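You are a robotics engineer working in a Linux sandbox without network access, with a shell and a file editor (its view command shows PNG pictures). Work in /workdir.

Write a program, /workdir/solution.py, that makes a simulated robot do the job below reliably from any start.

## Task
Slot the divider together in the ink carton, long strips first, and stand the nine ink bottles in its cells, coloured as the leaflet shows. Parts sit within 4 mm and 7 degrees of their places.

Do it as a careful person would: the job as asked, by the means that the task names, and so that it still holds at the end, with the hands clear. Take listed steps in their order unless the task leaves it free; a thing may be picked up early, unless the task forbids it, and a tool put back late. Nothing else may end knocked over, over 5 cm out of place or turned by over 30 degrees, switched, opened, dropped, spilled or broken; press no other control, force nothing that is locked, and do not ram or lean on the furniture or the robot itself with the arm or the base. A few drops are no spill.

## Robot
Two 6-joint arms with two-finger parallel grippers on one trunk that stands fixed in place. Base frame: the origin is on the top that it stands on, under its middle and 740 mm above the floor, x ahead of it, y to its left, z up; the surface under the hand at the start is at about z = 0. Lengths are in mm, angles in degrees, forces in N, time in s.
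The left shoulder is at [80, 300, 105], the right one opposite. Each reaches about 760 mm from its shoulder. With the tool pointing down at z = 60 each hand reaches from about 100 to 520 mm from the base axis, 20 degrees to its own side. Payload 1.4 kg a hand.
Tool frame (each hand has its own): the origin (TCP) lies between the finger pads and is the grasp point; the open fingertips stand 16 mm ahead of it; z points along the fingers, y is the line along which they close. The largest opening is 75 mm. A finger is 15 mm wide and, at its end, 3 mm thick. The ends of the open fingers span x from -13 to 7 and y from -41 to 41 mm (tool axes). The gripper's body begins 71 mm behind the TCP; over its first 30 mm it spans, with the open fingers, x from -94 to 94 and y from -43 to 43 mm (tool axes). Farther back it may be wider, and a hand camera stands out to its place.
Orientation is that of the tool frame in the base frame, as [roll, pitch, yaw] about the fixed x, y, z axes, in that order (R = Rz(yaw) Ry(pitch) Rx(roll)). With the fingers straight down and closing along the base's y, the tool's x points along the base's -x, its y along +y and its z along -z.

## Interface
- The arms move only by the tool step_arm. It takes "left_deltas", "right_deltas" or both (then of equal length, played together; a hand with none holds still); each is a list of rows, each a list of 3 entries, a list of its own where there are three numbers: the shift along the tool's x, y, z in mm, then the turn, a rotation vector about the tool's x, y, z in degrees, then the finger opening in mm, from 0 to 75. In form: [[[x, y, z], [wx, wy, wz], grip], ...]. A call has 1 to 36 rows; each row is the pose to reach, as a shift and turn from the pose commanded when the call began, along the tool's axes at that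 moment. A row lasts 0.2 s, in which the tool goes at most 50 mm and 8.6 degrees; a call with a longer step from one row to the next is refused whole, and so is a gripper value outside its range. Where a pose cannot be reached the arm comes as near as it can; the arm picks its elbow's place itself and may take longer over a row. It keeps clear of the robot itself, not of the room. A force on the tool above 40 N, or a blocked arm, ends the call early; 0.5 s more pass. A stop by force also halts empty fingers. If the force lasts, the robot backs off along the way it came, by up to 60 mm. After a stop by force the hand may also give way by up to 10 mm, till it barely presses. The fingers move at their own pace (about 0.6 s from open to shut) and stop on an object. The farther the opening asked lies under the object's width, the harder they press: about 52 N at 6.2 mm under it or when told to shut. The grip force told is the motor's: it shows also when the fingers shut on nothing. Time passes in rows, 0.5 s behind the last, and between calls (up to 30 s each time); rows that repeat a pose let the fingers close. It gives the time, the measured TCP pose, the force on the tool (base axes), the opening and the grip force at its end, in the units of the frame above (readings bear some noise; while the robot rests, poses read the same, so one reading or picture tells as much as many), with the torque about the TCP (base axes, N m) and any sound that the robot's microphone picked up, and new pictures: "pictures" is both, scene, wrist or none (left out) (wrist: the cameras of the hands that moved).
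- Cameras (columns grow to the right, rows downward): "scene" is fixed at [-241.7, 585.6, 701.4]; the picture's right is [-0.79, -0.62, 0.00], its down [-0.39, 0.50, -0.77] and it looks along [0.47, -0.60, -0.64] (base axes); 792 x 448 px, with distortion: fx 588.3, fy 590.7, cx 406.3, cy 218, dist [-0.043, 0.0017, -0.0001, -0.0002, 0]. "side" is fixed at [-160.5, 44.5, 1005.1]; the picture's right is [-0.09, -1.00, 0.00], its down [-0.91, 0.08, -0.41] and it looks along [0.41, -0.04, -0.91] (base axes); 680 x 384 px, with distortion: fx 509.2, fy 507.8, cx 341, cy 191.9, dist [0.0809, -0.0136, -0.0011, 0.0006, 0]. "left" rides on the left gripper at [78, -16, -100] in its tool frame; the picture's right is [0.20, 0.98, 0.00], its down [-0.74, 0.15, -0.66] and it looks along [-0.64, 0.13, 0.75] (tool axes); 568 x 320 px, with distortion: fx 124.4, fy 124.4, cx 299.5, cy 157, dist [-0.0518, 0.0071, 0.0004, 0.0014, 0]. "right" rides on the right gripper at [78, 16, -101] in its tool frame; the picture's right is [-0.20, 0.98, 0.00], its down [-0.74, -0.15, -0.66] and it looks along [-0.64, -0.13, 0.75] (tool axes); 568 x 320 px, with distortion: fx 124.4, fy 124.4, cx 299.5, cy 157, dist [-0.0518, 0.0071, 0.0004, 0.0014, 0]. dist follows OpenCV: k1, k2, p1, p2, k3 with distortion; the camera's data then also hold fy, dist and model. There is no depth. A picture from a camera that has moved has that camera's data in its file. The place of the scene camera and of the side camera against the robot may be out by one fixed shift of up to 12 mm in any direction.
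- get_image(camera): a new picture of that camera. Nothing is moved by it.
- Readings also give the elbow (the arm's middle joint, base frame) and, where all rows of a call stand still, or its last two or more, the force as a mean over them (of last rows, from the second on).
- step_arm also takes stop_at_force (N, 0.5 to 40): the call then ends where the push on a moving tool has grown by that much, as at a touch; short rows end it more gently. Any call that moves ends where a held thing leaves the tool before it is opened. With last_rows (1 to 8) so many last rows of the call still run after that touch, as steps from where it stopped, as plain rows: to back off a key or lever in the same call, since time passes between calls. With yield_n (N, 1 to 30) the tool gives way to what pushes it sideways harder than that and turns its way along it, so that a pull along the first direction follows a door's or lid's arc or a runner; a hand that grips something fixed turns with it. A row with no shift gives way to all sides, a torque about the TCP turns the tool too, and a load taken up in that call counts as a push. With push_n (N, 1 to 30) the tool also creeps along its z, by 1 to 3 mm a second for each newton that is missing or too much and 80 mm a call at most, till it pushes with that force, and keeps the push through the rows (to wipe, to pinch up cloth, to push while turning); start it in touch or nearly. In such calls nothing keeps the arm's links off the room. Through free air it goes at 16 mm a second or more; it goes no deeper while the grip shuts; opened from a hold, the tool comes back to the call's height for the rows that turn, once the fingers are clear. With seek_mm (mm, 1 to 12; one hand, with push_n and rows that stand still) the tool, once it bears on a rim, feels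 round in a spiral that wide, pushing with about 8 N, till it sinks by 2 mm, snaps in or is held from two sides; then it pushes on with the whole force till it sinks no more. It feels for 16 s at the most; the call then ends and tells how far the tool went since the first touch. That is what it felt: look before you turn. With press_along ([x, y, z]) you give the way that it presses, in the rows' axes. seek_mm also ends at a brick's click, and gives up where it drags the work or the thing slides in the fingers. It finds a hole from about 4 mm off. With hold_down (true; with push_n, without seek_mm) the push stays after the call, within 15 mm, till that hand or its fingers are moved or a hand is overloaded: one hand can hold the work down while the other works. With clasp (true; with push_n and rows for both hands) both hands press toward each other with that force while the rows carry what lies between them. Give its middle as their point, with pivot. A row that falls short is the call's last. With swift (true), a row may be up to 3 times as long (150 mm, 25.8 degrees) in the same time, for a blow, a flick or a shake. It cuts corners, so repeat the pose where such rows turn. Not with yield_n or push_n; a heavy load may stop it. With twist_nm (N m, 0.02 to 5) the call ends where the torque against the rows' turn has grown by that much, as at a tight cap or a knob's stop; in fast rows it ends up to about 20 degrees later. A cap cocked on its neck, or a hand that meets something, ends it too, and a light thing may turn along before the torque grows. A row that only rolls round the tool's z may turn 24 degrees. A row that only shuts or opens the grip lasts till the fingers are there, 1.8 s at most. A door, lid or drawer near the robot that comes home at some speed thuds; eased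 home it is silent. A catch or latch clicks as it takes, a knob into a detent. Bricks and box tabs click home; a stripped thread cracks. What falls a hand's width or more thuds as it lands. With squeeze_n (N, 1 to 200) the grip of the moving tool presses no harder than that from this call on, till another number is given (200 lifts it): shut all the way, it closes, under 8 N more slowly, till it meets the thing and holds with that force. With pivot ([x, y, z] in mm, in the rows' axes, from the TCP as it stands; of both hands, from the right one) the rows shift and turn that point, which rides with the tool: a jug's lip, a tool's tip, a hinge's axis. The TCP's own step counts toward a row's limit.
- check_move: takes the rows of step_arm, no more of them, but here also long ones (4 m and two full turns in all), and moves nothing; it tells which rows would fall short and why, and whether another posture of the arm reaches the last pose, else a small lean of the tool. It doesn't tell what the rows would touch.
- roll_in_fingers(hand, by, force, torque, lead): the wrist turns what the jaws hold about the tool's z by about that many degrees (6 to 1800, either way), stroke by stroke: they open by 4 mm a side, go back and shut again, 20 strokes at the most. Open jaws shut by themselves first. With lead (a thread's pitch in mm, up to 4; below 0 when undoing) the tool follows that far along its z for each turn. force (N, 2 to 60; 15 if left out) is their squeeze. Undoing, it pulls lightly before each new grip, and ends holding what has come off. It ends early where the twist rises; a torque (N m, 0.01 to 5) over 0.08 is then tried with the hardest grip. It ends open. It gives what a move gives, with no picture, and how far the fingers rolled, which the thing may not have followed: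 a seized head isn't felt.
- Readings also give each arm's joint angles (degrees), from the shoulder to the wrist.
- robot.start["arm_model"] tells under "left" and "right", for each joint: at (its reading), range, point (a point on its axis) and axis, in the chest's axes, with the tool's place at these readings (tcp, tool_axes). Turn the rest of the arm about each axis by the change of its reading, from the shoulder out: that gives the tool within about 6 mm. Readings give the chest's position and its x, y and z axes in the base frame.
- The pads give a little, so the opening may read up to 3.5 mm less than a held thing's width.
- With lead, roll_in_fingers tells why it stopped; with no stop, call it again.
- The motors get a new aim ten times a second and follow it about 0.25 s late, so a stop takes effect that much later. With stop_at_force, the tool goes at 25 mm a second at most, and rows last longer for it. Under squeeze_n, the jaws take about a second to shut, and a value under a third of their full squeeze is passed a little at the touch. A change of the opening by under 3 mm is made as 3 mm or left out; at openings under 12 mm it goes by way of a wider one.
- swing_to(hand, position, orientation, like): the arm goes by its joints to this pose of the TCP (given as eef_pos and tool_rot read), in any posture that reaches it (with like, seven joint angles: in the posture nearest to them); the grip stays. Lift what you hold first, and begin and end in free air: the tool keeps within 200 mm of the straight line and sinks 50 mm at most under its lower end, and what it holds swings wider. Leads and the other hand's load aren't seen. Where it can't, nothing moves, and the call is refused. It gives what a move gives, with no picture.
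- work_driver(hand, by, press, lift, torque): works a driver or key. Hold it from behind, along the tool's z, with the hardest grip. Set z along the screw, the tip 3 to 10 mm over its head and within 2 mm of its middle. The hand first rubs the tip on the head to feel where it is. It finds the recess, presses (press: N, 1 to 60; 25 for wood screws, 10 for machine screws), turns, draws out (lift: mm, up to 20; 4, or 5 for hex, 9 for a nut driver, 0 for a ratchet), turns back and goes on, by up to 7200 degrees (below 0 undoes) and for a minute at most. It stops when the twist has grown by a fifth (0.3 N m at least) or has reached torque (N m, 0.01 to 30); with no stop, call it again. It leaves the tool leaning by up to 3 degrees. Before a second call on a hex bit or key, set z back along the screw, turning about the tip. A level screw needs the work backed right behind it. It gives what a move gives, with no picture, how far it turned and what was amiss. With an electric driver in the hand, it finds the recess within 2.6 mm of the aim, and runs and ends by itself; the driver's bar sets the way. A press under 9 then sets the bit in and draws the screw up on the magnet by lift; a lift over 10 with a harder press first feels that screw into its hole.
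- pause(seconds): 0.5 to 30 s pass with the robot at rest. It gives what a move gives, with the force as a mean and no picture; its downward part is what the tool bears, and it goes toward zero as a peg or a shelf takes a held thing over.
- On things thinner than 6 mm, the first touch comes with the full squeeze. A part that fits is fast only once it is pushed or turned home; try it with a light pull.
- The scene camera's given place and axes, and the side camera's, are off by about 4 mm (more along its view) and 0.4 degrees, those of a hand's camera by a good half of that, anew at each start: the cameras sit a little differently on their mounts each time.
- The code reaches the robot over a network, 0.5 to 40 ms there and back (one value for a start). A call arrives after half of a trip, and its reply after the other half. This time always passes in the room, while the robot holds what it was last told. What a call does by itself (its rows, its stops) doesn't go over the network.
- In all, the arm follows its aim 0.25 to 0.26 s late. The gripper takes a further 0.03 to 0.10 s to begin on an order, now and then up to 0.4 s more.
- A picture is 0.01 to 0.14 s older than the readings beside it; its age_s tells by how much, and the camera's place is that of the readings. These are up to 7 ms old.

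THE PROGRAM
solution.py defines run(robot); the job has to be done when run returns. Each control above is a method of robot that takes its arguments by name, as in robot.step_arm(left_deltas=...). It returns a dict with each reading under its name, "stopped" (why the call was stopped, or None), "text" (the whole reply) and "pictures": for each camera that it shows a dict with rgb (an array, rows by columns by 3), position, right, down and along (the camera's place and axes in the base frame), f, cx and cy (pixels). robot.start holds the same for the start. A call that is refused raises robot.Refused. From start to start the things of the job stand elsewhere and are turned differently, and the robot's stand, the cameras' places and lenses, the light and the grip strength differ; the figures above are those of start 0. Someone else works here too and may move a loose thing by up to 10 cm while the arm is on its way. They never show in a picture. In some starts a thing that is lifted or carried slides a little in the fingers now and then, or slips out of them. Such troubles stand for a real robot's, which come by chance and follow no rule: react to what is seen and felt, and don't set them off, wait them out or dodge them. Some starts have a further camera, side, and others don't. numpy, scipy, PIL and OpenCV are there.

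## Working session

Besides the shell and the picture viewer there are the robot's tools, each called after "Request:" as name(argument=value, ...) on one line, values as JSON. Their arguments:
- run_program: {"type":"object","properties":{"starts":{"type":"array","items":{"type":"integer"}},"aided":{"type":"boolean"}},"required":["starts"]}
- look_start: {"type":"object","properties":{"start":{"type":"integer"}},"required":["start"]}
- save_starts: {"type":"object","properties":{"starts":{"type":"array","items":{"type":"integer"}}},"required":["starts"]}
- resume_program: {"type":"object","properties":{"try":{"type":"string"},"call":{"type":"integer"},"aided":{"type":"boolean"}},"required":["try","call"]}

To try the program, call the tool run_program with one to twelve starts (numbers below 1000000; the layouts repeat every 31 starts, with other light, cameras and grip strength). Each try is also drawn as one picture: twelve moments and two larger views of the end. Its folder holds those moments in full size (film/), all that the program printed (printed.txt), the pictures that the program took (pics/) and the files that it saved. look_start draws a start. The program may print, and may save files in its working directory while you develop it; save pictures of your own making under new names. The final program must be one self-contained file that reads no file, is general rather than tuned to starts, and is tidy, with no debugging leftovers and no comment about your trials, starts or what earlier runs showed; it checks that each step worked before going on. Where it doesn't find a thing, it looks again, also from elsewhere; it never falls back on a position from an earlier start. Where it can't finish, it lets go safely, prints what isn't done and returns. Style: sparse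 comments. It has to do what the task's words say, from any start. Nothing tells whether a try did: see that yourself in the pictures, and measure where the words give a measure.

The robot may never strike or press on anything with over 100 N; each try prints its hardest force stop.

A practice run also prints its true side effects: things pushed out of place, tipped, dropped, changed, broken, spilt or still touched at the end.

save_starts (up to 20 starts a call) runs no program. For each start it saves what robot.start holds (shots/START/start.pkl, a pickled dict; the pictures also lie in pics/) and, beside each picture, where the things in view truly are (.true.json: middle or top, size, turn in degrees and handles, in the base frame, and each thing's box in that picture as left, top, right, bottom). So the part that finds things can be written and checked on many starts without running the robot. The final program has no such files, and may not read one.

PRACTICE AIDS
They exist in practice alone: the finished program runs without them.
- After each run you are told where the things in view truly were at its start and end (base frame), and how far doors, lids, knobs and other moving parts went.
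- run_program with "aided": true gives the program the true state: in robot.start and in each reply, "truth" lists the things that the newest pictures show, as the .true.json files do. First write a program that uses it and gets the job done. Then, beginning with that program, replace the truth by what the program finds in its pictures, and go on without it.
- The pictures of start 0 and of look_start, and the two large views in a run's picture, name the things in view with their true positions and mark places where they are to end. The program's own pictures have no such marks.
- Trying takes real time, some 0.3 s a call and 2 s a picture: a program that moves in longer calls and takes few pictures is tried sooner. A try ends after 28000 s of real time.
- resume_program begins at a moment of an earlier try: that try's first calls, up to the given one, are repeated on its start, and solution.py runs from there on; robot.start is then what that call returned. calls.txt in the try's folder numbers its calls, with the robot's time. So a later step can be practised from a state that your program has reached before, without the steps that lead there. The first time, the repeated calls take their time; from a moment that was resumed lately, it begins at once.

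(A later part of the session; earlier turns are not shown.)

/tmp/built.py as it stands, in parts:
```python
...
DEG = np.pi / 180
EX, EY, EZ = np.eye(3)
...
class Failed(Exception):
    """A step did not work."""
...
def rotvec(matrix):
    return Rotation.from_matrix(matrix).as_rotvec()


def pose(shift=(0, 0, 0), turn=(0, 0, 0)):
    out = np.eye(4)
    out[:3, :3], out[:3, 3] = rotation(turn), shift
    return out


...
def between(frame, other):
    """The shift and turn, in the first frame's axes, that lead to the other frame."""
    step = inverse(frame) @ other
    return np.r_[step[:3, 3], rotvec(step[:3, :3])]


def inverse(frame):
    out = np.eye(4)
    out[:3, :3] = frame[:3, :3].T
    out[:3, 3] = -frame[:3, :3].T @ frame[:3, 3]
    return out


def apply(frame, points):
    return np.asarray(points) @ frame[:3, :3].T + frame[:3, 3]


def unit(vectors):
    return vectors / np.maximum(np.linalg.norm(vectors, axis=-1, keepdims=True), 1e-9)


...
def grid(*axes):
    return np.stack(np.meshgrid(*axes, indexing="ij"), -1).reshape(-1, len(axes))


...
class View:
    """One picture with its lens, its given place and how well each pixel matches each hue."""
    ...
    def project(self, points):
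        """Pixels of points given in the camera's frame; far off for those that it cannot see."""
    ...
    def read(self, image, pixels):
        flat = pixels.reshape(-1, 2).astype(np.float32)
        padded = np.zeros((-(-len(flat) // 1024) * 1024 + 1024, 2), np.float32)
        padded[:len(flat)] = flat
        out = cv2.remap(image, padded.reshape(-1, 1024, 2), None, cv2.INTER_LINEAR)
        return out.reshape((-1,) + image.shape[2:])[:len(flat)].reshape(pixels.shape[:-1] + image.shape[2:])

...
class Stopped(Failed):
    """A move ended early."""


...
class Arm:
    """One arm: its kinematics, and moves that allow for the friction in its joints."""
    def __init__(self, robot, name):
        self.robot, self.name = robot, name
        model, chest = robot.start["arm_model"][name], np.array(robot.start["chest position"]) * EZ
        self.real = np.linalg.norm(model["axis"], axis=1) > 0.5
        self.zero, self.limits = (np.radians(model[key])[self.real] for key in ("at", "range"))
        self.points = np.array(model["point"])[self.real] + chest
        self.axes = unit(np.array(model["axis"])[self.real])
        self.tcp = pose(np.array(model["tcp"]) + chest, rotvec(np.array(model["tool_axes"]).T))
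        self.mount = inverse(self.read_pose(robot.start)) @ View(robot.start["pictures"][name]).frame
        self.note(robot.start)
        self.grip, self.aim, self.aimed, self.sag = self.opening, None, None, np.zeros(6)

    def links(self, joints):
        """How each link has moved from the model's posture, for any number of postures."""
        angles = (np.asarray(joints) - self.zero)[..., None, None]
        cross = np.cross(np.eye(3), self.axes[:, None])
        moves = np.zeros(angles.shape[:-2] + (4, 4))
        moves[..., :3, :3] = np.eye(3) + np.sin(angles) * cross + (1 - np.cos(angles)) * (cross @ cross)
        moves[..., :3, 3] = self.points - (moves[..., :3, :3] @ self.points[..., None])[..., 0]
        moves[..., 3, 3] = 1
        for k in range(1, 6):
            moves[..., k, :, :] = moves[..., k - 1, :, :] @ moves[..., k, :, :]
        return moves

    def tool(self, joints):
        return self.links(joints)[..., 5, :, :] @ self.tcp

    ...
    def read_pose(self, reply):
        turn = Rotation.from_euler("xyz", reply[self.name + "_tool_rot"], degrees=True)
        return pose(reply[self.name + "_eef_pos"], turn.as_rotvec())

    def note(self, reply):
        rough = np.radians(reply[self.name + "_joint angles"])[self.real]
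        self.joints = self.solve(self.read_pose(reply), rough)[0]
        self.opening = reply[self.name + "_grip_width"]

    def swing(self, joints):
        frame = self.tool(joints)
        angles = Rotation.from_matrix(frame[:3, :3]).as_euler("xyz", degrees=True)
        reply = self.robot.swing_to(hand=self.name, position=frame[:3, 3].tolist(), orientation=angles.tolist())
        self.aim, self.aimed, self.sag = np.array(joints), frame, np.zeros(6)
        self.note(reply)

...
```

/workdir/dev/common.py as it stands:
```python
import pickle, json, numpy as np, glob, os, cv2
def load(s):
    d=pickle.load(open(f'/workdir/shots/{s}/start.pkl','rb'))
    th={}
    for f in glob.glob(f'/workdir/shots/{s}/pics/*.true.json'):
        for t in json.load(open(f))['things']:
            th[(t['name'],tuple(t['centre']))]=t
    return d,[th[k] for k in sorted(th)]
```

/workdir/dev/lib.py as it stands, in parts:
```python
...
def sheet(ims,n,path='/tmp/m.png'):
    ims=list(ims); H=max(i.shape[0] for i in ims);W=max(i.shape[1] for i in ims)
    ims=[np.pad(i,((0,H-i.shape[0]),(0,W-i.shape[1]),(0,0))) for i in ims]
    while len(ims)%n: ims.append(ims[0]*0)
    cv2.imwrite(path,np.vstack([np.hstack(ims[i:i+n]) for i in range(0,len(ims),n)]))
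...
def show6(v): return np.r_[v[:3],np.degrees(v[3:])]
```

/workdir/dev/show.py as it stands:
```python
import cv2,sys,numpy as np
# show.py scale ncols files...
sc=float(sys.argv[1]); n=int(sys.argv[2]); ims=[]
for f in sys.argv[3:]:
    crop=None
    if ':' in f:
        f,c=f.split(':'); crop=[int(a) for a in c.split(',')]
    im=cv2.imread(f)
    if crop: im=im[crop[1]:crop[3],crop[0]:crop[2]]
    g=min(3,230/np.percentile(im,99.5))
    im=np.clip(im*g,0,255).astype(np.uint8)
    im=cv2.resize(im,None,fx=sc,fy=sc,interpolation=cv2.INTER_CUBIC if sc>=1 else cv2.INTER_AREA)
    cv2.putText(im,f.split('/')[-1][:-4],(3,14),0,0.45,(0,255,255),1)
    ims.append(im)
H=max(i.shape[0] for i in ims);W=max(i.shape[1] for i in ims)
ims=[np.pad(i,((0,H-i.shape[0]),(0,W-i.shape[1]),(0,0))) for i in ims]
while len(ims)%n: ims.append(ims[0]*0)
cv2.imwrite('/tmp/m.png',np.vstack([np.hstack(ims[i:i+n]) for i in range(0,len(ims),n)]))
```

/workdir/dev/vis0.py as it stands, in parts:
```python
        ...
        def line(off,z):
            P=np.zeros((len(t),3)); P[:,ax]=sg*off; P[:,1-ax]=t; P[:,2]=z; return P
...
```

View /tmp/m.png

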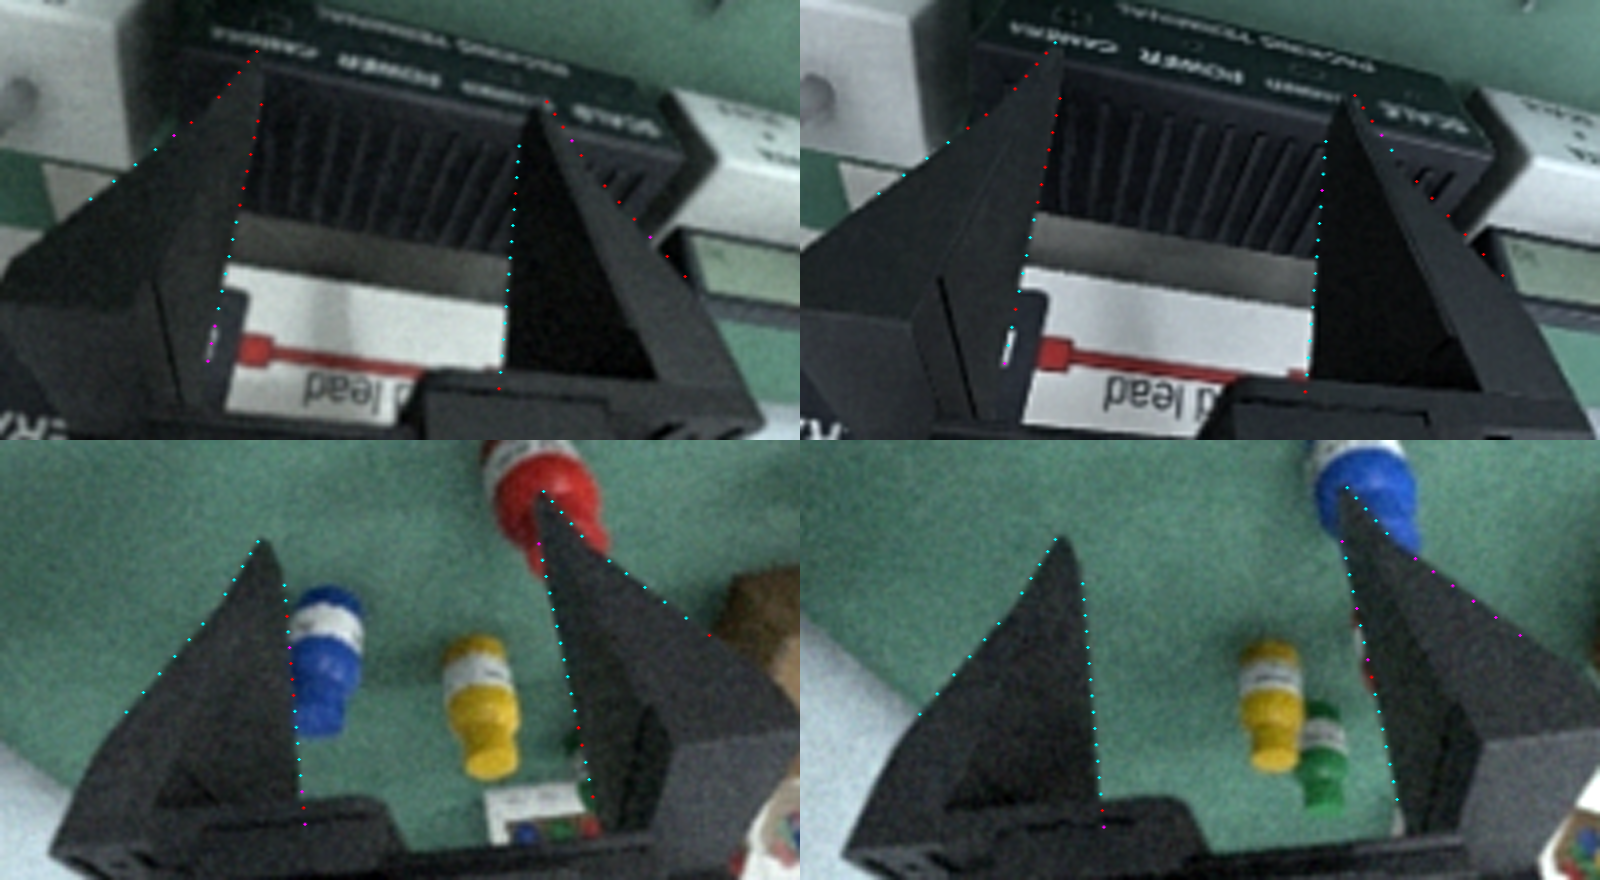

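```bash
cd /workdir/dev; cat > z.py <<'E'
from lib import *
from common import load
import types,os,pickle
d,t=load(0)
import pprint; pprint.pprint(d['arm_model']['right'],width=200,compact=True)
print({k:v for k,v in d['pictures']['right'].items() if k!='rgb'})
L=pickle.load(open('../runs/006_start0/log.pkl','rb'))
print(type(L),len(L),type(L[0]))
E
python3 z.py; ls ../runs; python3 show.py 1 2 ../shots/0/pics/000_scene.png ../shots/0/pics/000_side.png ../shots/9/pics/000_scene.png ../shots/9/pics/000_side.png ../shots/14/pics/000_scene.png ../shots/14/pics/000_side.png; ls ../shots/9/pics
```

```text
{'at': [0.5, 25.68, 0.0, 73.57, 81.56, 89.3, 0.69],
 'axis': [[0.0, 0.0, 1.0], [-0.0088, 1.0, 0.0], [0.0, 0.0, 0.0], [-0.0088, 1.0, 0.0], [-0.0088, 1.0, 0.0], [-0.9999, -0.0088, 0.0141], [-0.0142, 0.0121, -0.9998]],
 'point': [[60.0, -300.0, -40.9], [80.0, -299.8, 0.0], [80.0, -299.8, 0.0], [194.4, -298.8, 238.0], [445.8, -296.6, 257.8], [484.3, -296.3, 183.3], [444.3, -296.2, 148.6]],
 'range': [[-148.0, 173.0], [-88.0, 118.0], [0.0, 0.0], [2.0, 175.0], [-88.0, 88.0], [2.0, 178.0], [-118.0, 118.0]],
 'slides': [False, False, False, False, False, False, False],
 'tcp': [398.4, -294.4, 18.2],
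 'tool_axes': [[-0.9999, 0.0032, 0.0142], [0.0034, 0.9999, 0.0121], [-0.0142, 0.0121, -0.9998]]}
{'position': array([ 321.7, -279.8,  225.6]), 'right': array([0.21, 0.98, 0.01]), 'down': array([ 0.75, -0.16,  0.65]), 'along': array([ 0.63, -0.13, -0.76]), 'f': 124.4, 'cx': 299.5, 'cy': 157.0, 'fy': 124.4, 'dist': array([-0.05,  0.01,  0.  ,  0.  ,  0.  ]), 'model': 'radial', 'age_s': 0.015}
<class 'list'> 169 <class 'tuple'>
003_start9
004_start0
006_start0
007_start0
008_start0
009_start1
009_start13
009_start14
009_start2
009_start23
009_start9
010_start14
010_start9
011_start14
000_left.json
000_left.png
000_left.true.json
000_right.json
000_right.png
000_right.true.json
000_scene.json
000_scene.png
000_scene.true.json
000_side.json
000_side.png
000_side.true.json
```

View /tmp/m.png

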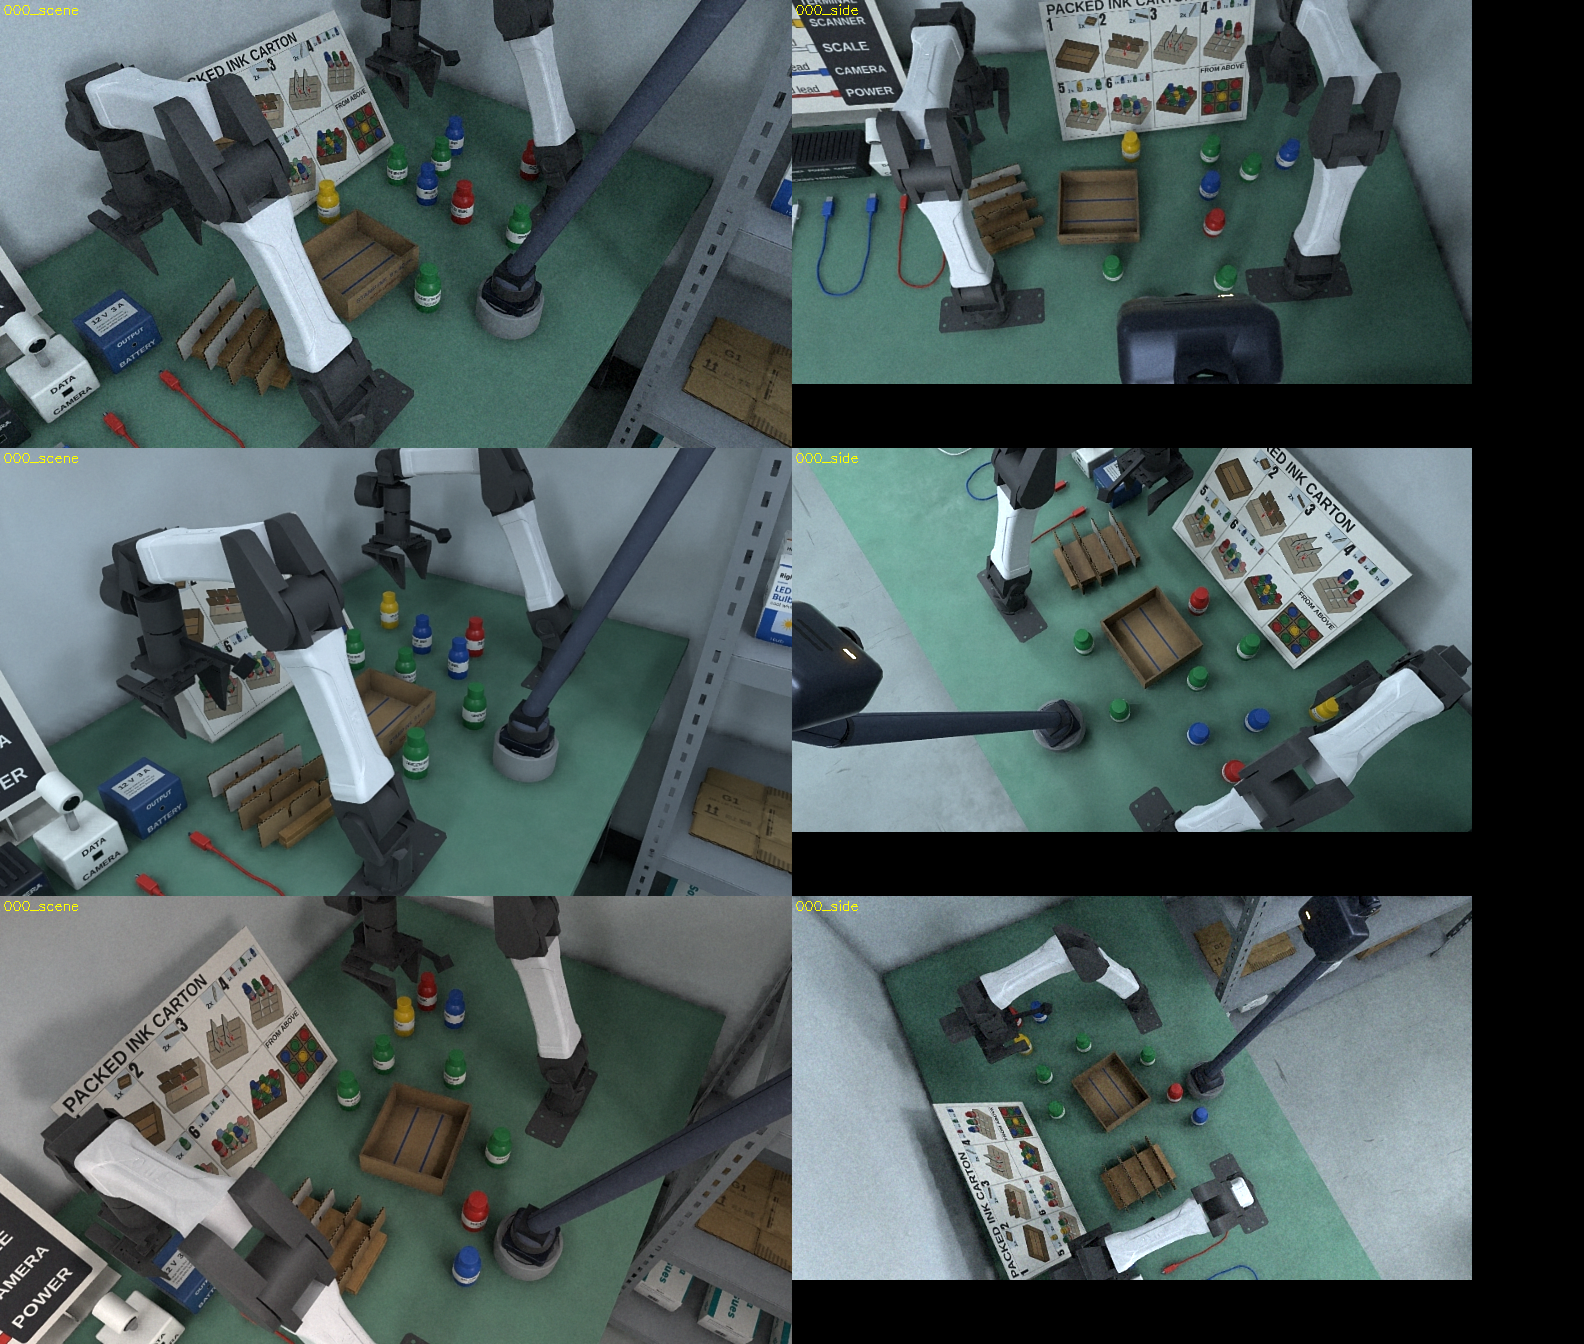

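```bash
cd /workdir/dev; cat > z.py <<'E'
from lib import *
from common import load
import types,os,pickle
d,t=load(0)
L=pickle.load(open('../runs/006_start0/log.pkl','rb'))
print([type(x) for x in L[0]],[type(x) for x in L[5]], L[0][0], L[5][0])
st=[x for x in L[0] if isinstance(x,dict)][0]
a=Arm(types.SimpleNamespace(start=st if 'arm_model' in st else d),'right')
E=[]
for e in L:
    r=[x for x in e if isinstance(x,dict) and 'right_eef_pos' in x]
    if not r: continue
    r=r[0]; q=np.radians(r['right_joint angles'])[a.real]
    E.append(show6(between(a.tool(q),a.read_pose(r))))
E=np.array(E); print(E.mean(0),E.std(0)); print(E[::12]); print(r['right_joint angles'],r['right_eef_pos'],r['right_tool_rot'])
E
python3 z.py; python3 - <<'E'
import sys; sys.path.insert(0,'/workdir/dev')
from common import *
for s in (0,9,14,5):
    d,t=load(s)
    print(s,[(x['name'],x['centre'],x['size']) for x in t if 'bottle' not in x['name'] and 'strip' not in x['name']])
E
```

```text
[<class 'str'>, <class 'NoneType'>, <class 'dict'>] [<class 'str'>, <class 'numpy.ndarray'>, <class 'dict'>] start j0
[-0.13  0.04 -0.19 -0.01 -0.05  0.01] [0.21 0.08 0.08 0.   0.05 0.  ]
[[-0.27 -0.   -0.19 -0.01 -0.1   0.  ]
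 [ 0.05  0.19 -0.26 -0.01 -0.    0.01]
 [ 0.05  0.09 -0.27 -0.01 -0.    0.01]
 [ 0.05  0.09 -0.27 -0.01 -0.    0.01]
 [ 0.05  0.09 -0.27 -0.01 -0.    0.01]
 [ 0.05  0.09 -0.27 -0.01 -0.    0.01]
 [ 0.05  0.09 -0.27 -0.01 -0.    0.01]
 [ 0.05 -0.01 -0.27 -0.01 -0.    0.01]
 [ 0.04 -0.01 -0.17 -0.01 -0.    0.01]
 [-0.37 -0.   -0.09 -0.01 -0.1   0.  ]
 [-0.37 -0.   -0.09 -0.01 -0.1   0.  ]
 [-0.37 -0.   -0.09 -0.01 -0.1   0.  ]
 [-0.37 -0.   -0.09 -0.01 -0.1   0.  ]
 [-0.37 -0.1  -0.09 -0.01 -0.1   0.  ]
 [-0.37 -0.1  -0.09 -0.01 -0.1   0.  ]]
[0.5, 25.7, 0.0, 73.6, 81.6, 89.3, 0.7] [398.5, -294.5, 123.1] [179.3, -0.8, 179.8]
0 [('ink carton', [249.0, 81.0, 25.0], [163.0, 145.0, 50.0]), ('red plug', [303.0, 402.0, 7.0], [13.0, 13.0, 50.0])]
9 [('ink carton', [258.0, 50.0, 25.0], [163.0, 145.0, 50.0]), ('red plug', [303.0, 402.0, 7.0], [13.0, 13.0, 50.0])]
14 [('ink carton', [244.0, -81.0, 25.0], [163.0, 145.0, 50.0]), ('red plug', [303.0, 302.0, 7.0], [13.0, 13.0, 50.0]), ('red plug', [303.0, 388.0, 7.0], [13.0, 13.0, 50.0])]
5 [('blue plug', [404.0, 252.0, 7.0], [18.0, 14.0, 53.0]), ('blue plug', [404.0, 338.0, 7.0], [18.0, 14.0, 53.0]), ('ink carton', [423.0, -256.0, 25.0], [163.0, 145.0, 50.0])]
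```

```bash
cd /workdir/dev; cat > z.py <<'E'
from lib import *
from common import load
ims=[]
for s in (1,3,5,7,11,12,17,19,22,25,28,30):
    d,t=load(s); v=View(d['pictures']['left'])
    xs,ys=np.arange(750,-150,-3.),np.arange(750,-400,-3.)
    P=np.c_[grid(xs,ys),np.zeros(len(xs)*len(ys))]
    out=[]
    for c in ('scene',):
        v=View(d['pictures'][c]); px=v.project(apply(inverse(v.frame),P))
        im=v.read(v.rgb,px).reshape(len(xs),len(ys),3)[...,::-1]*1.3
        im=np.clip(im,0,255).astype(np.uint8).copy()
        for x in range(0,701,100): cv2.line(im,(0,int((750-x)/3)),(8,int((750-x)/3)),(0,255,255),1); cv2.putText(im,str(x),(8,int((750-x)/3)+3),0,.3,(0,255,255))
        for y in range(-300,701,100): cv2.putText(im,str(y),(int((750-y)/3)-8,295),0,.3,(0,255,255))
        cv2.putText(im,str(s),(340,20),0,.6,(255,255,255))
        out.append(im)
    ims+=out
sheet(ims,4)
E
python3 z.py
```

```text
(no output)
```

View /tmp/m.png

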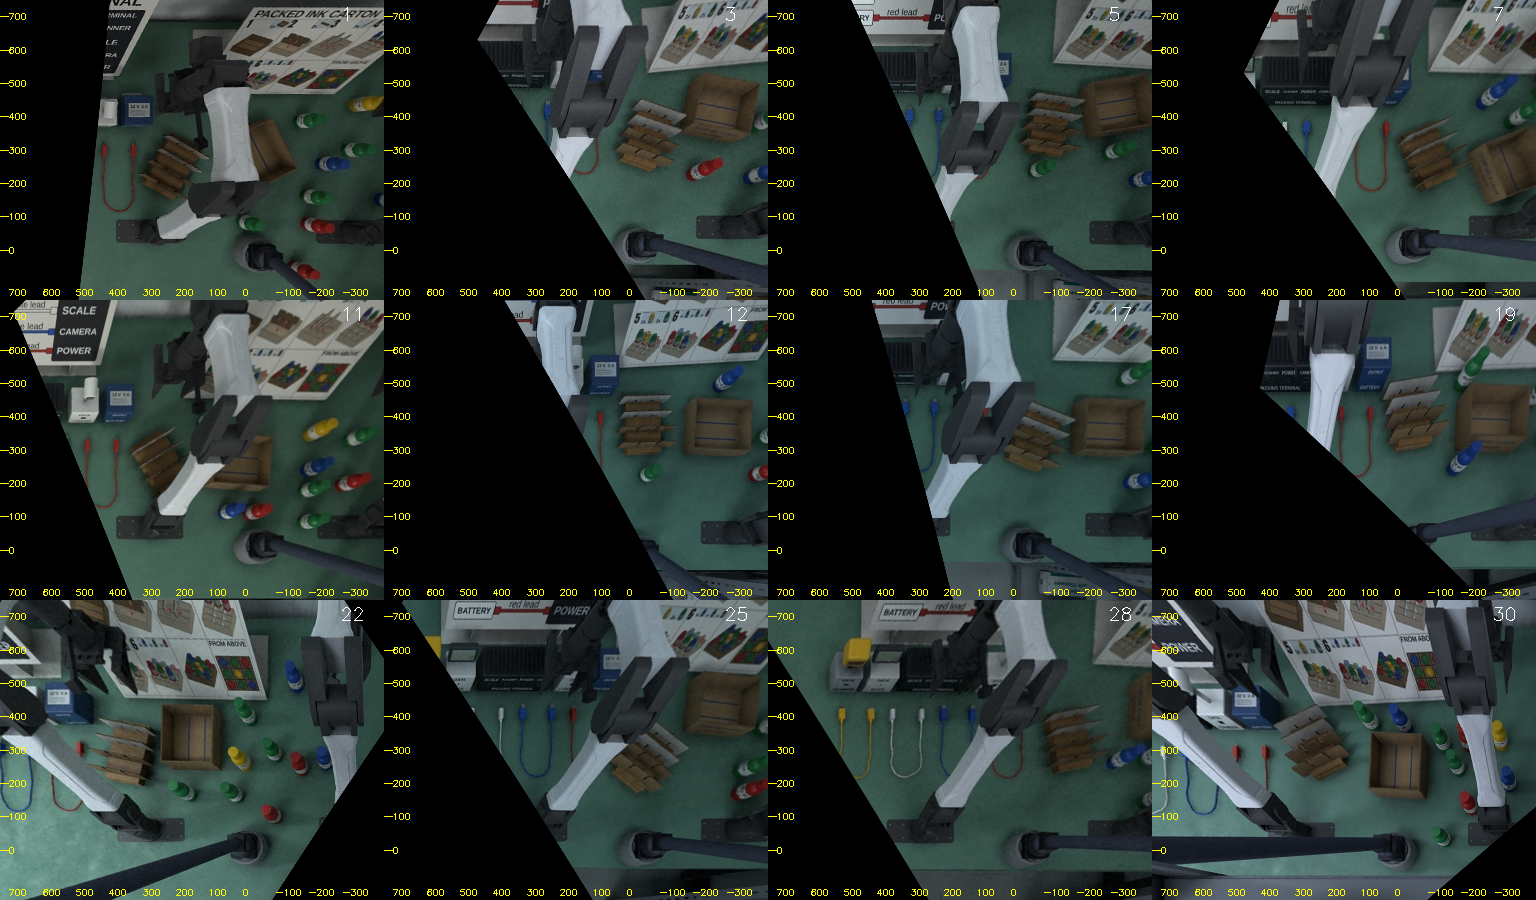

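```bash
cd /workdir/dev; cat > src/04_arm.py <<'E'

# ---------------------------------------------------------------- arms

FRICTION = np.array([0.33, 0.9, 0.75, 0.7, 0.55, 0.55]) * DEG
SLACK = np.array([0.15, 0.03, 0.03, 0.05, 0.1, 0.13]) * DEG
SCATTER, LEAST_STEP = 0.12 * DEG, 0.22 * DEG
CARRY = np.radians([0.0, -25, 110, 75, 90, 0])
JOINT_SETS = np.array(list(itertools.product((0, 1), repeat=6))[1:])


class Stopped(Failed):
    """A move ended early."""


class Arm:
    """One arm: its kinematics, and moves that allow for the friction and play in its joints.

    A posture holds the true angles: the readings less the play, plus the estimated errors in value.
    """

    def __init__(self, robot, name):
        self.robot, self.name = robot, name
        model, chest = robot.start["arm_model"][name], np.array(robot.start["chest position"]) * EZ
        self.real = np.linalg.norm(model["axis"], axis=1) > 0.5
        self.zero, self.limits = (np.radians(model[key])[self.real] for key in ("at", "range"))
        self.points = np.array(model["point"])[self.real] + chest
        self.axes = unit(np.array(model["axis"])[self.real])
        self.tcp = pose(np.array(model["tcp"]) + chest, rotvec(np.array(model["tool_axes"]).T))
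        self.mount = inverse(self.tcp) @ View(robot.start["pictures"][name]).frame
        self.value, self.play, self.joints = np.zeros(6), np.zeros(6), self.zero
        self.lag = np.c_[np.zeros(6), FRICTION]
        self.lag_spread = np.array([np.diag([0.4 * DEG, 0.3 * f]) ** 2 for f in FRICTION])
        self.grip = self.opening = robot.start[name + "_grip_width"]
        self.aim, self.aim_known = self.zero, False

    @property
    def posture(self):
        return self.joints - self.play + self.value

    @property
    def frame(self):
        return self.tool(self.posture)

    def camera(self, change=0.0):
        return self.tool(self.posture + change) @ self.mount

    def links(self, joints):
        """How each link has moved from the model's posture, for any number of postures."""
        angles = (np.asarray(joints) - self.zero)[..., None, None]
        cross = np.cross(np.eye(3), self.axes[:, None])
        moves = np.zeros(angles.shape[:-2] + (4, 4))
        moves[..., :3, :3] = np.eye(3) + np.sin(angles) * cross + (1 - np.cos(angles)) * (cross @ cross)
        moves[..., :3, 3] = self.points - (moves[..., :3, :3] @ self.points[..., None])[..., 0]
        moves[..., 3, 3] = 1
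        for k in range(1, 6):
            moves[..., k, :, :] = moves[..., k - 1, :, :] @ moves[..., k, :, :]
        return moves

    def tool(self, joints):
        return self.links(joints)[..., 5, :, :] @ self.tcp

    def pivots(self, links):
        return (links[..., :3, :3] @ self.points[..., None])[..., 0] + links[..., :3, 3]

    def slopes(self, links):
        """The TCP's shift and the tool's turn, in base axes, for a turn of each joint."""
        axes = (links[..., :3, :3] @ self.axes[..., None])[..., 0]
        levers = (links[..., 5:, :, :] @ self.tcp)[..., :3, 3] - self.pivots(links)
        return np.concatenate([np.cross(axes, levers), axes], -1).swapaxes(-1, -2)

    def solve(self, goals):
        """Postures for tool frames, and how far each is from a joint's stop (below 0 if out of reach)."""
        shape, goals = np.shape(goals)[:-2], np.reshape(goals, (-1, 4, 4))
        joints = np.tile(np.radians([0.0, 10, 100, 60, 90, 0]), (len(goals), 1))
        away = goals[:, :2, 3] - 45 * goals[:, :2, 0] - 165 * goals[:, :2, 2] - self.points[0, :2]
        joints[:, 0] = np.arctan2(away[:, 1], away[:, 0]) * self.axes[0, 2]
        for _ in range(12):
            links = self.links(joints)
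            tool = links[:, 5] @ self.tcp
            error = np.c_[goals[:, :3, 3] - tool[:, :3, 3], rotvec(goals[:, :3, :3] @ tool[:, :3, :3].swapaxes(1, 2))]
            miss = (abs(error) * [1, 1, 1, 200, 200, 200]).max(1)
            if miss.max() < 0.01:
                break
            step = np.linalg.solve(self.slopes(links) + 1e-9 * np.eye(6), error[..., None])[..., 0]
            step /= np.maximum(abs(step[:, :5]).max(1, keepdims=True) / 0.5, 1)
            joints = np.clip(joints + step, *(self.limits + [-0.2, 0.2]).T)
        return joints.reshape(shape + (6,)), np.where(miss < 0.1, self.room(joints), -1.0).reshape(shape)

    def room(self, postures):
        """The least angle left to a stop, to a stretched elbow or to a straight wrist."""
        low = np.maximum(self.limits[:, 0], np.radians([-180, -180, 22, -180, 30, -180]))
        high = np.minimum(self.limits[:, 1], np.radians([180, 180, 165, 180, 150, 180]))
        return np.minimum(postures - self.value - low, high - postures + self.value).min(-1)

    def note(self, reply):
        joints = np.radians(reply[self.name + "_joint angles"])[self.real]
        miss = reply[self.name + "_eef_pos"] - self.tool(joints)[:3, 3]
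        joints += np.linalg.pinv(self.slopes(self.links(joints))[:3]) @ miss
        self.play = np.clip(self.play + joints - self.joints, -SLACK, SLACK)
        self.joints, self.opening = joints, reply[self.name + "_grip_width"]

    def restate_aim(self):
        """Rows count from the commanded pose, which is known again only after a swing."""
        frame = self.tool(self.joints)
        angles = Rotation.from_matrix(frame[:3, :3]).as_euler("xyz", degrees=True)
        like = np.zeros(len(self.real))
        like[self.real] = np.degrees(self.joints)
        self.aim, self.aim_known = self.joints, True
        self.note(self.robot.swing_to(hand=self.name, position=frame[:3, 3].tolist(),
                                      orientation=angles.tolist(), like=like.tolist()))
        self.lag[:, 0] = 0

    def send(self, aims, **options):
        for first in range(0, len(aims), 22):
            batch = np.clip(aims[first:first + 22], *(self.limits + [0.003, -0.003]).T)
            steps = [between(self.tool(self.aim), frame) for frame in self.tool(batch)]
            rows = [[step[:3].tolist(), np.degrees(step[3:]).tolist(), float(self.grip)] for step in steps]
            reply = self.robot.step_arm(**{self.name + "_deltas": rows}, pictures="none", **options)
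            self.aim = batch[-1]
            self.note(reply)
            if reply["stopped"]:
                self.aim, self.aim_known = self.joints + self.lag[:, 0], False
                self.lag_spread[:, 0, 0] += FRICTION ** 2
                raise Stopped(reply["stopped"])

    def follow(self, path, pace, free=True, **options):
        """Goes through the postures at no more than pace mm a row, leading each joint by its lag."""
        path = np.vstack([self.posture, path])
        dense = np.vstack([np.linspace(a, b, 12, endpoint=False) for a, b in zip(path, path[1:])] + [path[-1:]])
        frames = self.tool(dense)
        steps = np.array([between(a, b) for a, b in zip(frames, frames[1:])])
        rows = np.maximum(np.linalg.norm(steps[:, :3], axis=1) / pace, np.linalg.norm(steps[:, 3:], axis=1) / (5 * DEG))
        rows = np.r_[0, np.cumsum(rows + 1e-9)]
        speeds = np.ones(int(np.ceil(rows[-1])))
        if len(speeds) > 2:
            speeds = np.r_[0.4, speeds, 0.4]
        at = np.cumsum(speeds) / speeds.sum() * rows[-1]
        sag, friction = self.lag.T
        resting = (self.aim + self.joints + sag) / 2
        aims, way, last = [], np.zeros(6), path[0]
        for goal in np.stack([np.interp(at, rows, angles) for angles in dense.T], -1):
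            moved = abs(goal - last) > 0.1 * DEG
            way, last = np.where(moved, np.sign(goal - last), way), np.where(moved, goal, last)
            aims.append(np.where(way, goal - self.value + sag + way * (friction + SLACK), resting))
        self.send(np.array(aims), **options)
        self.lag_spread[:, 0, 0] += (0.03 * DEG) ** 2 + (0.015 * abs(path[-1] - path[0])[1:4].max()) ** 2
        if free:
            self.learn_lag(way)

    def learn_lag(self, way):
        for k in np.flatnonzero(way):
            share, spread = np.array([1.0, way[k]]), self.lag_spread[k]
            gain = spread @ share / (share @ spread @ share + SCATTER ** 2)
            self.lag[k] += gain * (self.aim[k] - self.joints[k] - share @ self.lag[k])
            self.lag_spread[k] = spread - np.outer(gain, share @ spread)

    def steer(self, goal, carried, tolerance, tries=10, free=True):
        """Brings a frame that rides with the tool to the goal, moving only the joints that are worth it."""
        def error(change):
            return between(goal, self.tool(self.posture + change) @ carried) / tolerance

        for _ in range(tries):
            miss = error(0.0)
            if abs(miss).max() < 1:
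                break
            slopes = np.stack([error(d) - miss for d in np.eye(6) * 1e-3], -1) * 1e3 * JOINT_SETS[:, None]
            steps = -np.linalg.pinv(slopes) @ miss
            steps = np.sign(steps) * np.maximum(abs(steps), LEAST_STEP) * JOINT_SETS
            left = (miss + (slopes @ steps[..., None])[..., 0]) ** 2
            blur = ((slopes * SCATTER) ** 2).sum(-1)
            self.follow([self.posture + steps[(left + left ** 2 + blur).sum(1).argmin()]], 6.0, free)
        return abs(error(0.0)).max()

    def set_grip(self, opening, **options):
        self.grip = opening
        self.send(np.array([self.aim] * 3), **options)
E
cat > src/06_plan.py <<'E'

# ---------------------------------------------------------------- planning

Column = namedtuple("Column", "cost turn lean")
Plan = namedtuple("Plan", "cost arm carried pick place")


def hand_spheres(opening):
    rows = [(x, side * (opening + thick) / 2, z, thick / 2) for side in (-1, 1) for z, thick, xs in [
        (14, 4, (5, -3)), (6, 4, (5, -4, -11)), (-3, 5, (4, -7, -18)), (-13, 7, (4, -11, -26)),
        (-25, 12, (1, -19, -38)), (-38, 17, (-1, -25, -50)), (-52, 24, (-5, -30, -55, -78))] for x in xs]
    rows += [(x, y, -77, 15) for x in (-81, -56, -31, -7) for y in (-29, 0, 29)]
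    return np.array(rows + [(-45, 0, -110, 35), (-45, 0, -160, 48), (15, 0, -100, 22), (52, 0, -105, 24),
                            (91, -19, -115, 24), (91, 19, -115, 24)], float)


def body(arm, postures, spheres):
    """Centres and radii of the spheres that ride with the tool, then of the forearm's and the upper arm's."""
    links = arm.links(postures)
    tool, pivots = links[..., 5, :, :] @ arm.tcp, arm.pivots(links)
    hand = spheres[:, :3] @ tool[..., :3, :3].swapaxes(-1, -2) + tool[..., None, :3, 3]
    limbs = [np.linspace(pivots[..., k, :], pivots[..., k - 1, :], count, endpoint=False, axis=-2)
             for k, count in [(4, 2), (3, 5), (2, 5)]]
    return np.concatenate([hand] + limbs, -2), np.r_[spheres[:, 3], np.full(12, 45.0)]


def clearance(arm, postures, spheres, solids):
    """The least gap to the solids and to the arm's own upper part, for each posture."""
    centres, radii = body(arm, postures, spheres)
    hand, upper = centres[..., :len(spheres), :], centres[..., -5:, :]
    foot = np.broadcast_to(arm.points[0] * [1, 1, 0] + np.outer([30, 70, 110], EZ), upper.shape[:-2] + (3, 3))
    own = np.linalg.norm(hand[..., None, :] - np.concatenate([upper, foot], -2)[..., None, :, :], axis=-1)
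    gap = (own.min(-1) - spheres[:, 3] - 55).min(-1)
    for solid in solids:
        gap = np.minimum(gap, ((centres @ solid.planes[:, :3].T + solid.planes[:, 3]).max(-1) - radii).min(-1))
    return gap


def grasp(point, tilt):
    """A thing's frame in the tool's, if the fingers meet that point of it, swung toward its x by tilt."""
    return inverse(pose(point, (0, np.pi - tilt, 0)) @ pose((-1, 0, -8)))


def column(arm, frame, carried, heights, lean):
    """Tool frames that lift a thing straight up; above the third height it leans toward the arm."""
    outward = unit((frame[:3, 3] - arm.points[0]) * [1, 1, 0])
    frames = []
    for height in heights:
        angle = lean * max(height - heights[2], 0) / (heights[-1] - heights[2])
        turn = pose(frame[:3, 3] + height * EZ, np.cross(outward, EZ) * angle) @ pose(-frame[:3, 3])
        frames.append(turn @ frame @ inverse(carried))
    return np.array(frames)


def best_column(arm, frame, turns, carried, heights, spheres, solids):
    """The best way round to hold a thing at its frame; turns maps each allowed turn to its cost."""
    options = list(itertools.product(turns, np.radians([0, 12, 25])))
    postures, room = arm.solve([column(arm, frame @ pose(turn=turn * EZ), carried, heights, lean)
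                                for turn, lean in options])
    room = np.minimum(room[:, :3].min(1) - 1.5 * DEG, room.min(1))
    usable = np.flatnonzero(room > 1 * DEG)
    if not len(usable):
        return None
    gaps = clearance(arm, postures[usable], spheres, solids).min(1)
    twist = abs(postures[usable, 0, 4:] - CARRY[4:]) @ [1.0, 0.25]
    costs = np.array([turns[options[k][0]] + 1.5 * options[k][1] for k in usable])
    costs += twist + 3 * np.exp(-room[usable] / (3 * DEG)) + 8 * np.exp(-np.maximum(gaps, 0) / 5)
    best = np.where(gaps > 1, costs, np.inf).argmin()
    return Column(costs[best], *options[usable[best]]) if gaps[best] > 1 else None


def route(arm, goal, spheres, solids):
    """Postures that lead to the goal, drawing in and up on the way as far as is needed."""
    def drawn(posture, share):
        return posture + share * (CARRY - posture) * [0, 1, 1, 1, 1, 0]

    start, options = arm.posture, []
    for first, second, late in itertools.product((0, 0.3, 0.6, 1), (0, 0.3, 0.6, 1), (0, 1)):
        path = np.array([start, drawn(start, first), drawn(goal, second), goal])
        if late:
            path[1:3, 5] = 0
        dense = np.concatenate([np.linspace(a, b, n) for a, b, n in zip(path, path[1:], (8, 20, 8))])
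        gaps = clearance(arm, dense, spheres, solids)
        length = abs(np.diff(path, axis=0)).max(1).sum()
        options.append((np.mean(np.exp(-np.maximum(gaps, -30) / 10)) + 0.02 * length, gaps.min(), gaps[0], path[1:]))
    _, least, first, path = min(options, key=lambda option: option[0])
    if least < min(first, 2.0) - 0.5:
        raise Failed("no clear way for the %s arm" % arm.name)
    return path
E
cat > plan_test.py <<'E'
from lib import *
from common import load
import types,time,sys
def truth(s):
    T={}
    for k in (s,s+31,s+62,s+93):
        try: d,t=load(k)
        except: continue
        if k==s: D=d; TT=t
    return D,TT
d,t=load(3)
for x in t: print(x)
E
python3 plan_test.py
```

```text
{'name': 'blue ink bottle', 'centre': [208.0, -359.0, 40.0], 'size': [40.0, 40.0, 79.0], 'yaw': -175.0, 'tilt': 0, 'foot_top_z': [0.0, 79.0]}
{'name': 'blue ink bottle', 'centre': [282.0, -448.0, 40.0], 'size': [40.0, 40.0, 79.0], 'yaw': 157.0, 'tilt': 0, 'foot_top_z': [0.0, 79.0]}
{'name': 'blue plug', 'centre': [404.0, 252.0, 7.0], 'size': [18.0, 14.0, 53.0], 'yaw': -90.0, 'tilt': 90, 'foot_top_z': [0.0, 14.0], 'box': [272, 94, 285, 125]}
{'name': 'blue plug', 'centre': [404.0, 338.0, 7.0], 'size': [18.0, 14.0, 53.0], 'yaw': -90.0, 'tilt': 90, 'foot_top_z': [0.0, 14.0], 'box': [318, 107, 334, 136]}
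{'name': 'green ink bottle', 'centre': [202.0, -462.0, 40.0], 'size': [40.0, 40.0, 79.0], 'yaw': 177.0, 'tilt': 0, 'foot_top_z': [0.0, 79.0]}
{'name': 'green ink bottle', 'centre': [337.0, -526.0, 40.0], 'size': [40.0, 40.0, 79.0], 'yaw': 3.0, 'tilt': 0, 'foot_top_z': [0.0, 79.0]}
{'name': 'green ink bottle', 'centre': [364.0, -375.0, 40.0], 'size': [40.0, 40.0, 79.0], 'yaw': 89.0, 'tilt': 0, 'foot_top_z': [0.0, 79.0]}
{'name': 'green ink bottle', 'centre': [572.0, -566.0, 40.0], 'size': [40.0, 40.0, 79.0], 'yaw': -157.0, 'tilt': 0, 'foot_top_z': [0.0, 79.0]}
{'name': 'ink carton', 'centre': [399.0, -240.0, 25.0], 'size': [163.0, 145.0, 50.0], 'yaw': 79.0, 'tilt': 0, 'foot_top_z': [0.0, 50.0], 'box': [-69, 20, 58, 109]}
{'name': 'long divider strip', 'centre': [260.0, -18.0, 33.0], 'size': [153.0, 4.0, 42.0], 'yaw': -109.0, 'tilt': 0, 'foot_top_z': [12.0, 54.0]}
{'name': 'long divider strip', 'centre': [302.0, -32.0, 33.0], 'size': [153.0, 4.0, 42.0], 'yaw': -109.0, 'tilt': 0, 'foot_top_z': [12.0, 54.0], 'box': [-10, -44, 111, 10]}
{'name': 'red ink bottle', 'centre': [218.0, -187.0, 40.0], 'size': [40.0, 40.0, 79.0], 'yaw': -35.0, 'tilt': 0, 'foot_top_z': [0.0, 79.0]}
{'name': 'red ink bottle', 'centre': [316.0, -599.0, 40.0], 'size': [40.0, 40.0, 79.0], 'yaw': 2.0, 'tilt': 0, 'foot_top_z': [0.0, 79.0]}
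{'name': 'short divider strip', 'centre': [343.0, -46.0, 33.0], 'size': [135.0, 4.0, 42.0], 'yaw': -109.0, 'tilt': 0, 'foot_top_z': [12.0, 54.0], 'box': [-106, -71, 115, 49]}
{'name': 'short divider strip', 'centre': [385.0, -61.0, 33.0], 'size': [135.0, 4.0, 42.0], 'yaw': -109.0, 'tilt': 0, 'foot_top_z': [12.0, 54.0], 'box': [-81, -14, 126, 85]}
{'name': 'yellow ink bottle', 'centre': [443.0, -452.0, 40.0], 'size': [40.0, 40.0, 79.0], 'yaw': 0.0, 'tilt': 0, 'foot_top_z': [0.0, 79.0]}
```

```bash
cd /workdir/dev; grep -l leaflet ../shots/*/pics/*.true.json | wc -l; python3 - <<'E'
import sys; sys.path.insert(0,'/workdir/dev')
from common import *
for s in range(31):
    d,t=load(s)
    print(s,len([x for x in t if 'bottle' in x['name']]),len([x for x in t if 'divider' in x['name']]),[(x['name'][-7:],x['centre'],x['yaw']) for x in t if 'leaf' in x['name'] or 'stand' in x['name']])
E
python3 show.py 3 2 ../shots/14/pics/000_scene.png:40,20,350,300 ../shots/9/pics/000_side.png:370,0,630,230
```

```text
12
0 9 4 [('p stand', [268.0, 288.0, 11.0], -73.0)]
1 9 4 [('p stand', [255.0, 239.0, 11.0], -119.0)]
2 9 4 []
3 9 4 []
4 9 4 []
5 9 4 []
6 9 4 [('leaflet', [546.0, 206.0, 133.0], -90.0), ('p stand', [341.0, 366.0, 11.0], -99.0)]
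7 9 4 []
8 9 4 []
9 9 4 [('p stand', [273.0, 282.0, 11.0], -98.0)]
10 9 4 []
11 9 4 [('p stand', [247.0, 273.0, 11.0], -59.0)]
12 9 4 []
13 9 4 []
14 9 4 []
15 9 4 [('p stand', [306.0, 217.0, 11.0], -78.0)]
16 9 4 []
17 9 4 []
18 9 4 []
19 9 4 []
20 9 4 [('leaflet', [559.0, 161.0, 133.0], -86.0), ('p stand', [219.0, 370.0, 11.0], -126.0)]
21 9 4 []
22 9 4 [('leaflet', [542.0, 157.0, 133.0], -91.0), ('p stand', [283.0, 350.0, 11.0], -102.0)]
23 9 4 [('p stand', [305.0, 218.0, 11.0], -123.0)]
24 9 4 []
25 9 4 []
26 9 4 []
27 9 4 []
28 9 4 []
29 9 4 [('p stand', [318.0, 234.0, 11.0], -108.0)]
30 9 4 [('p stand', [319.0, 244.0, 11.0], -64.0)]
```

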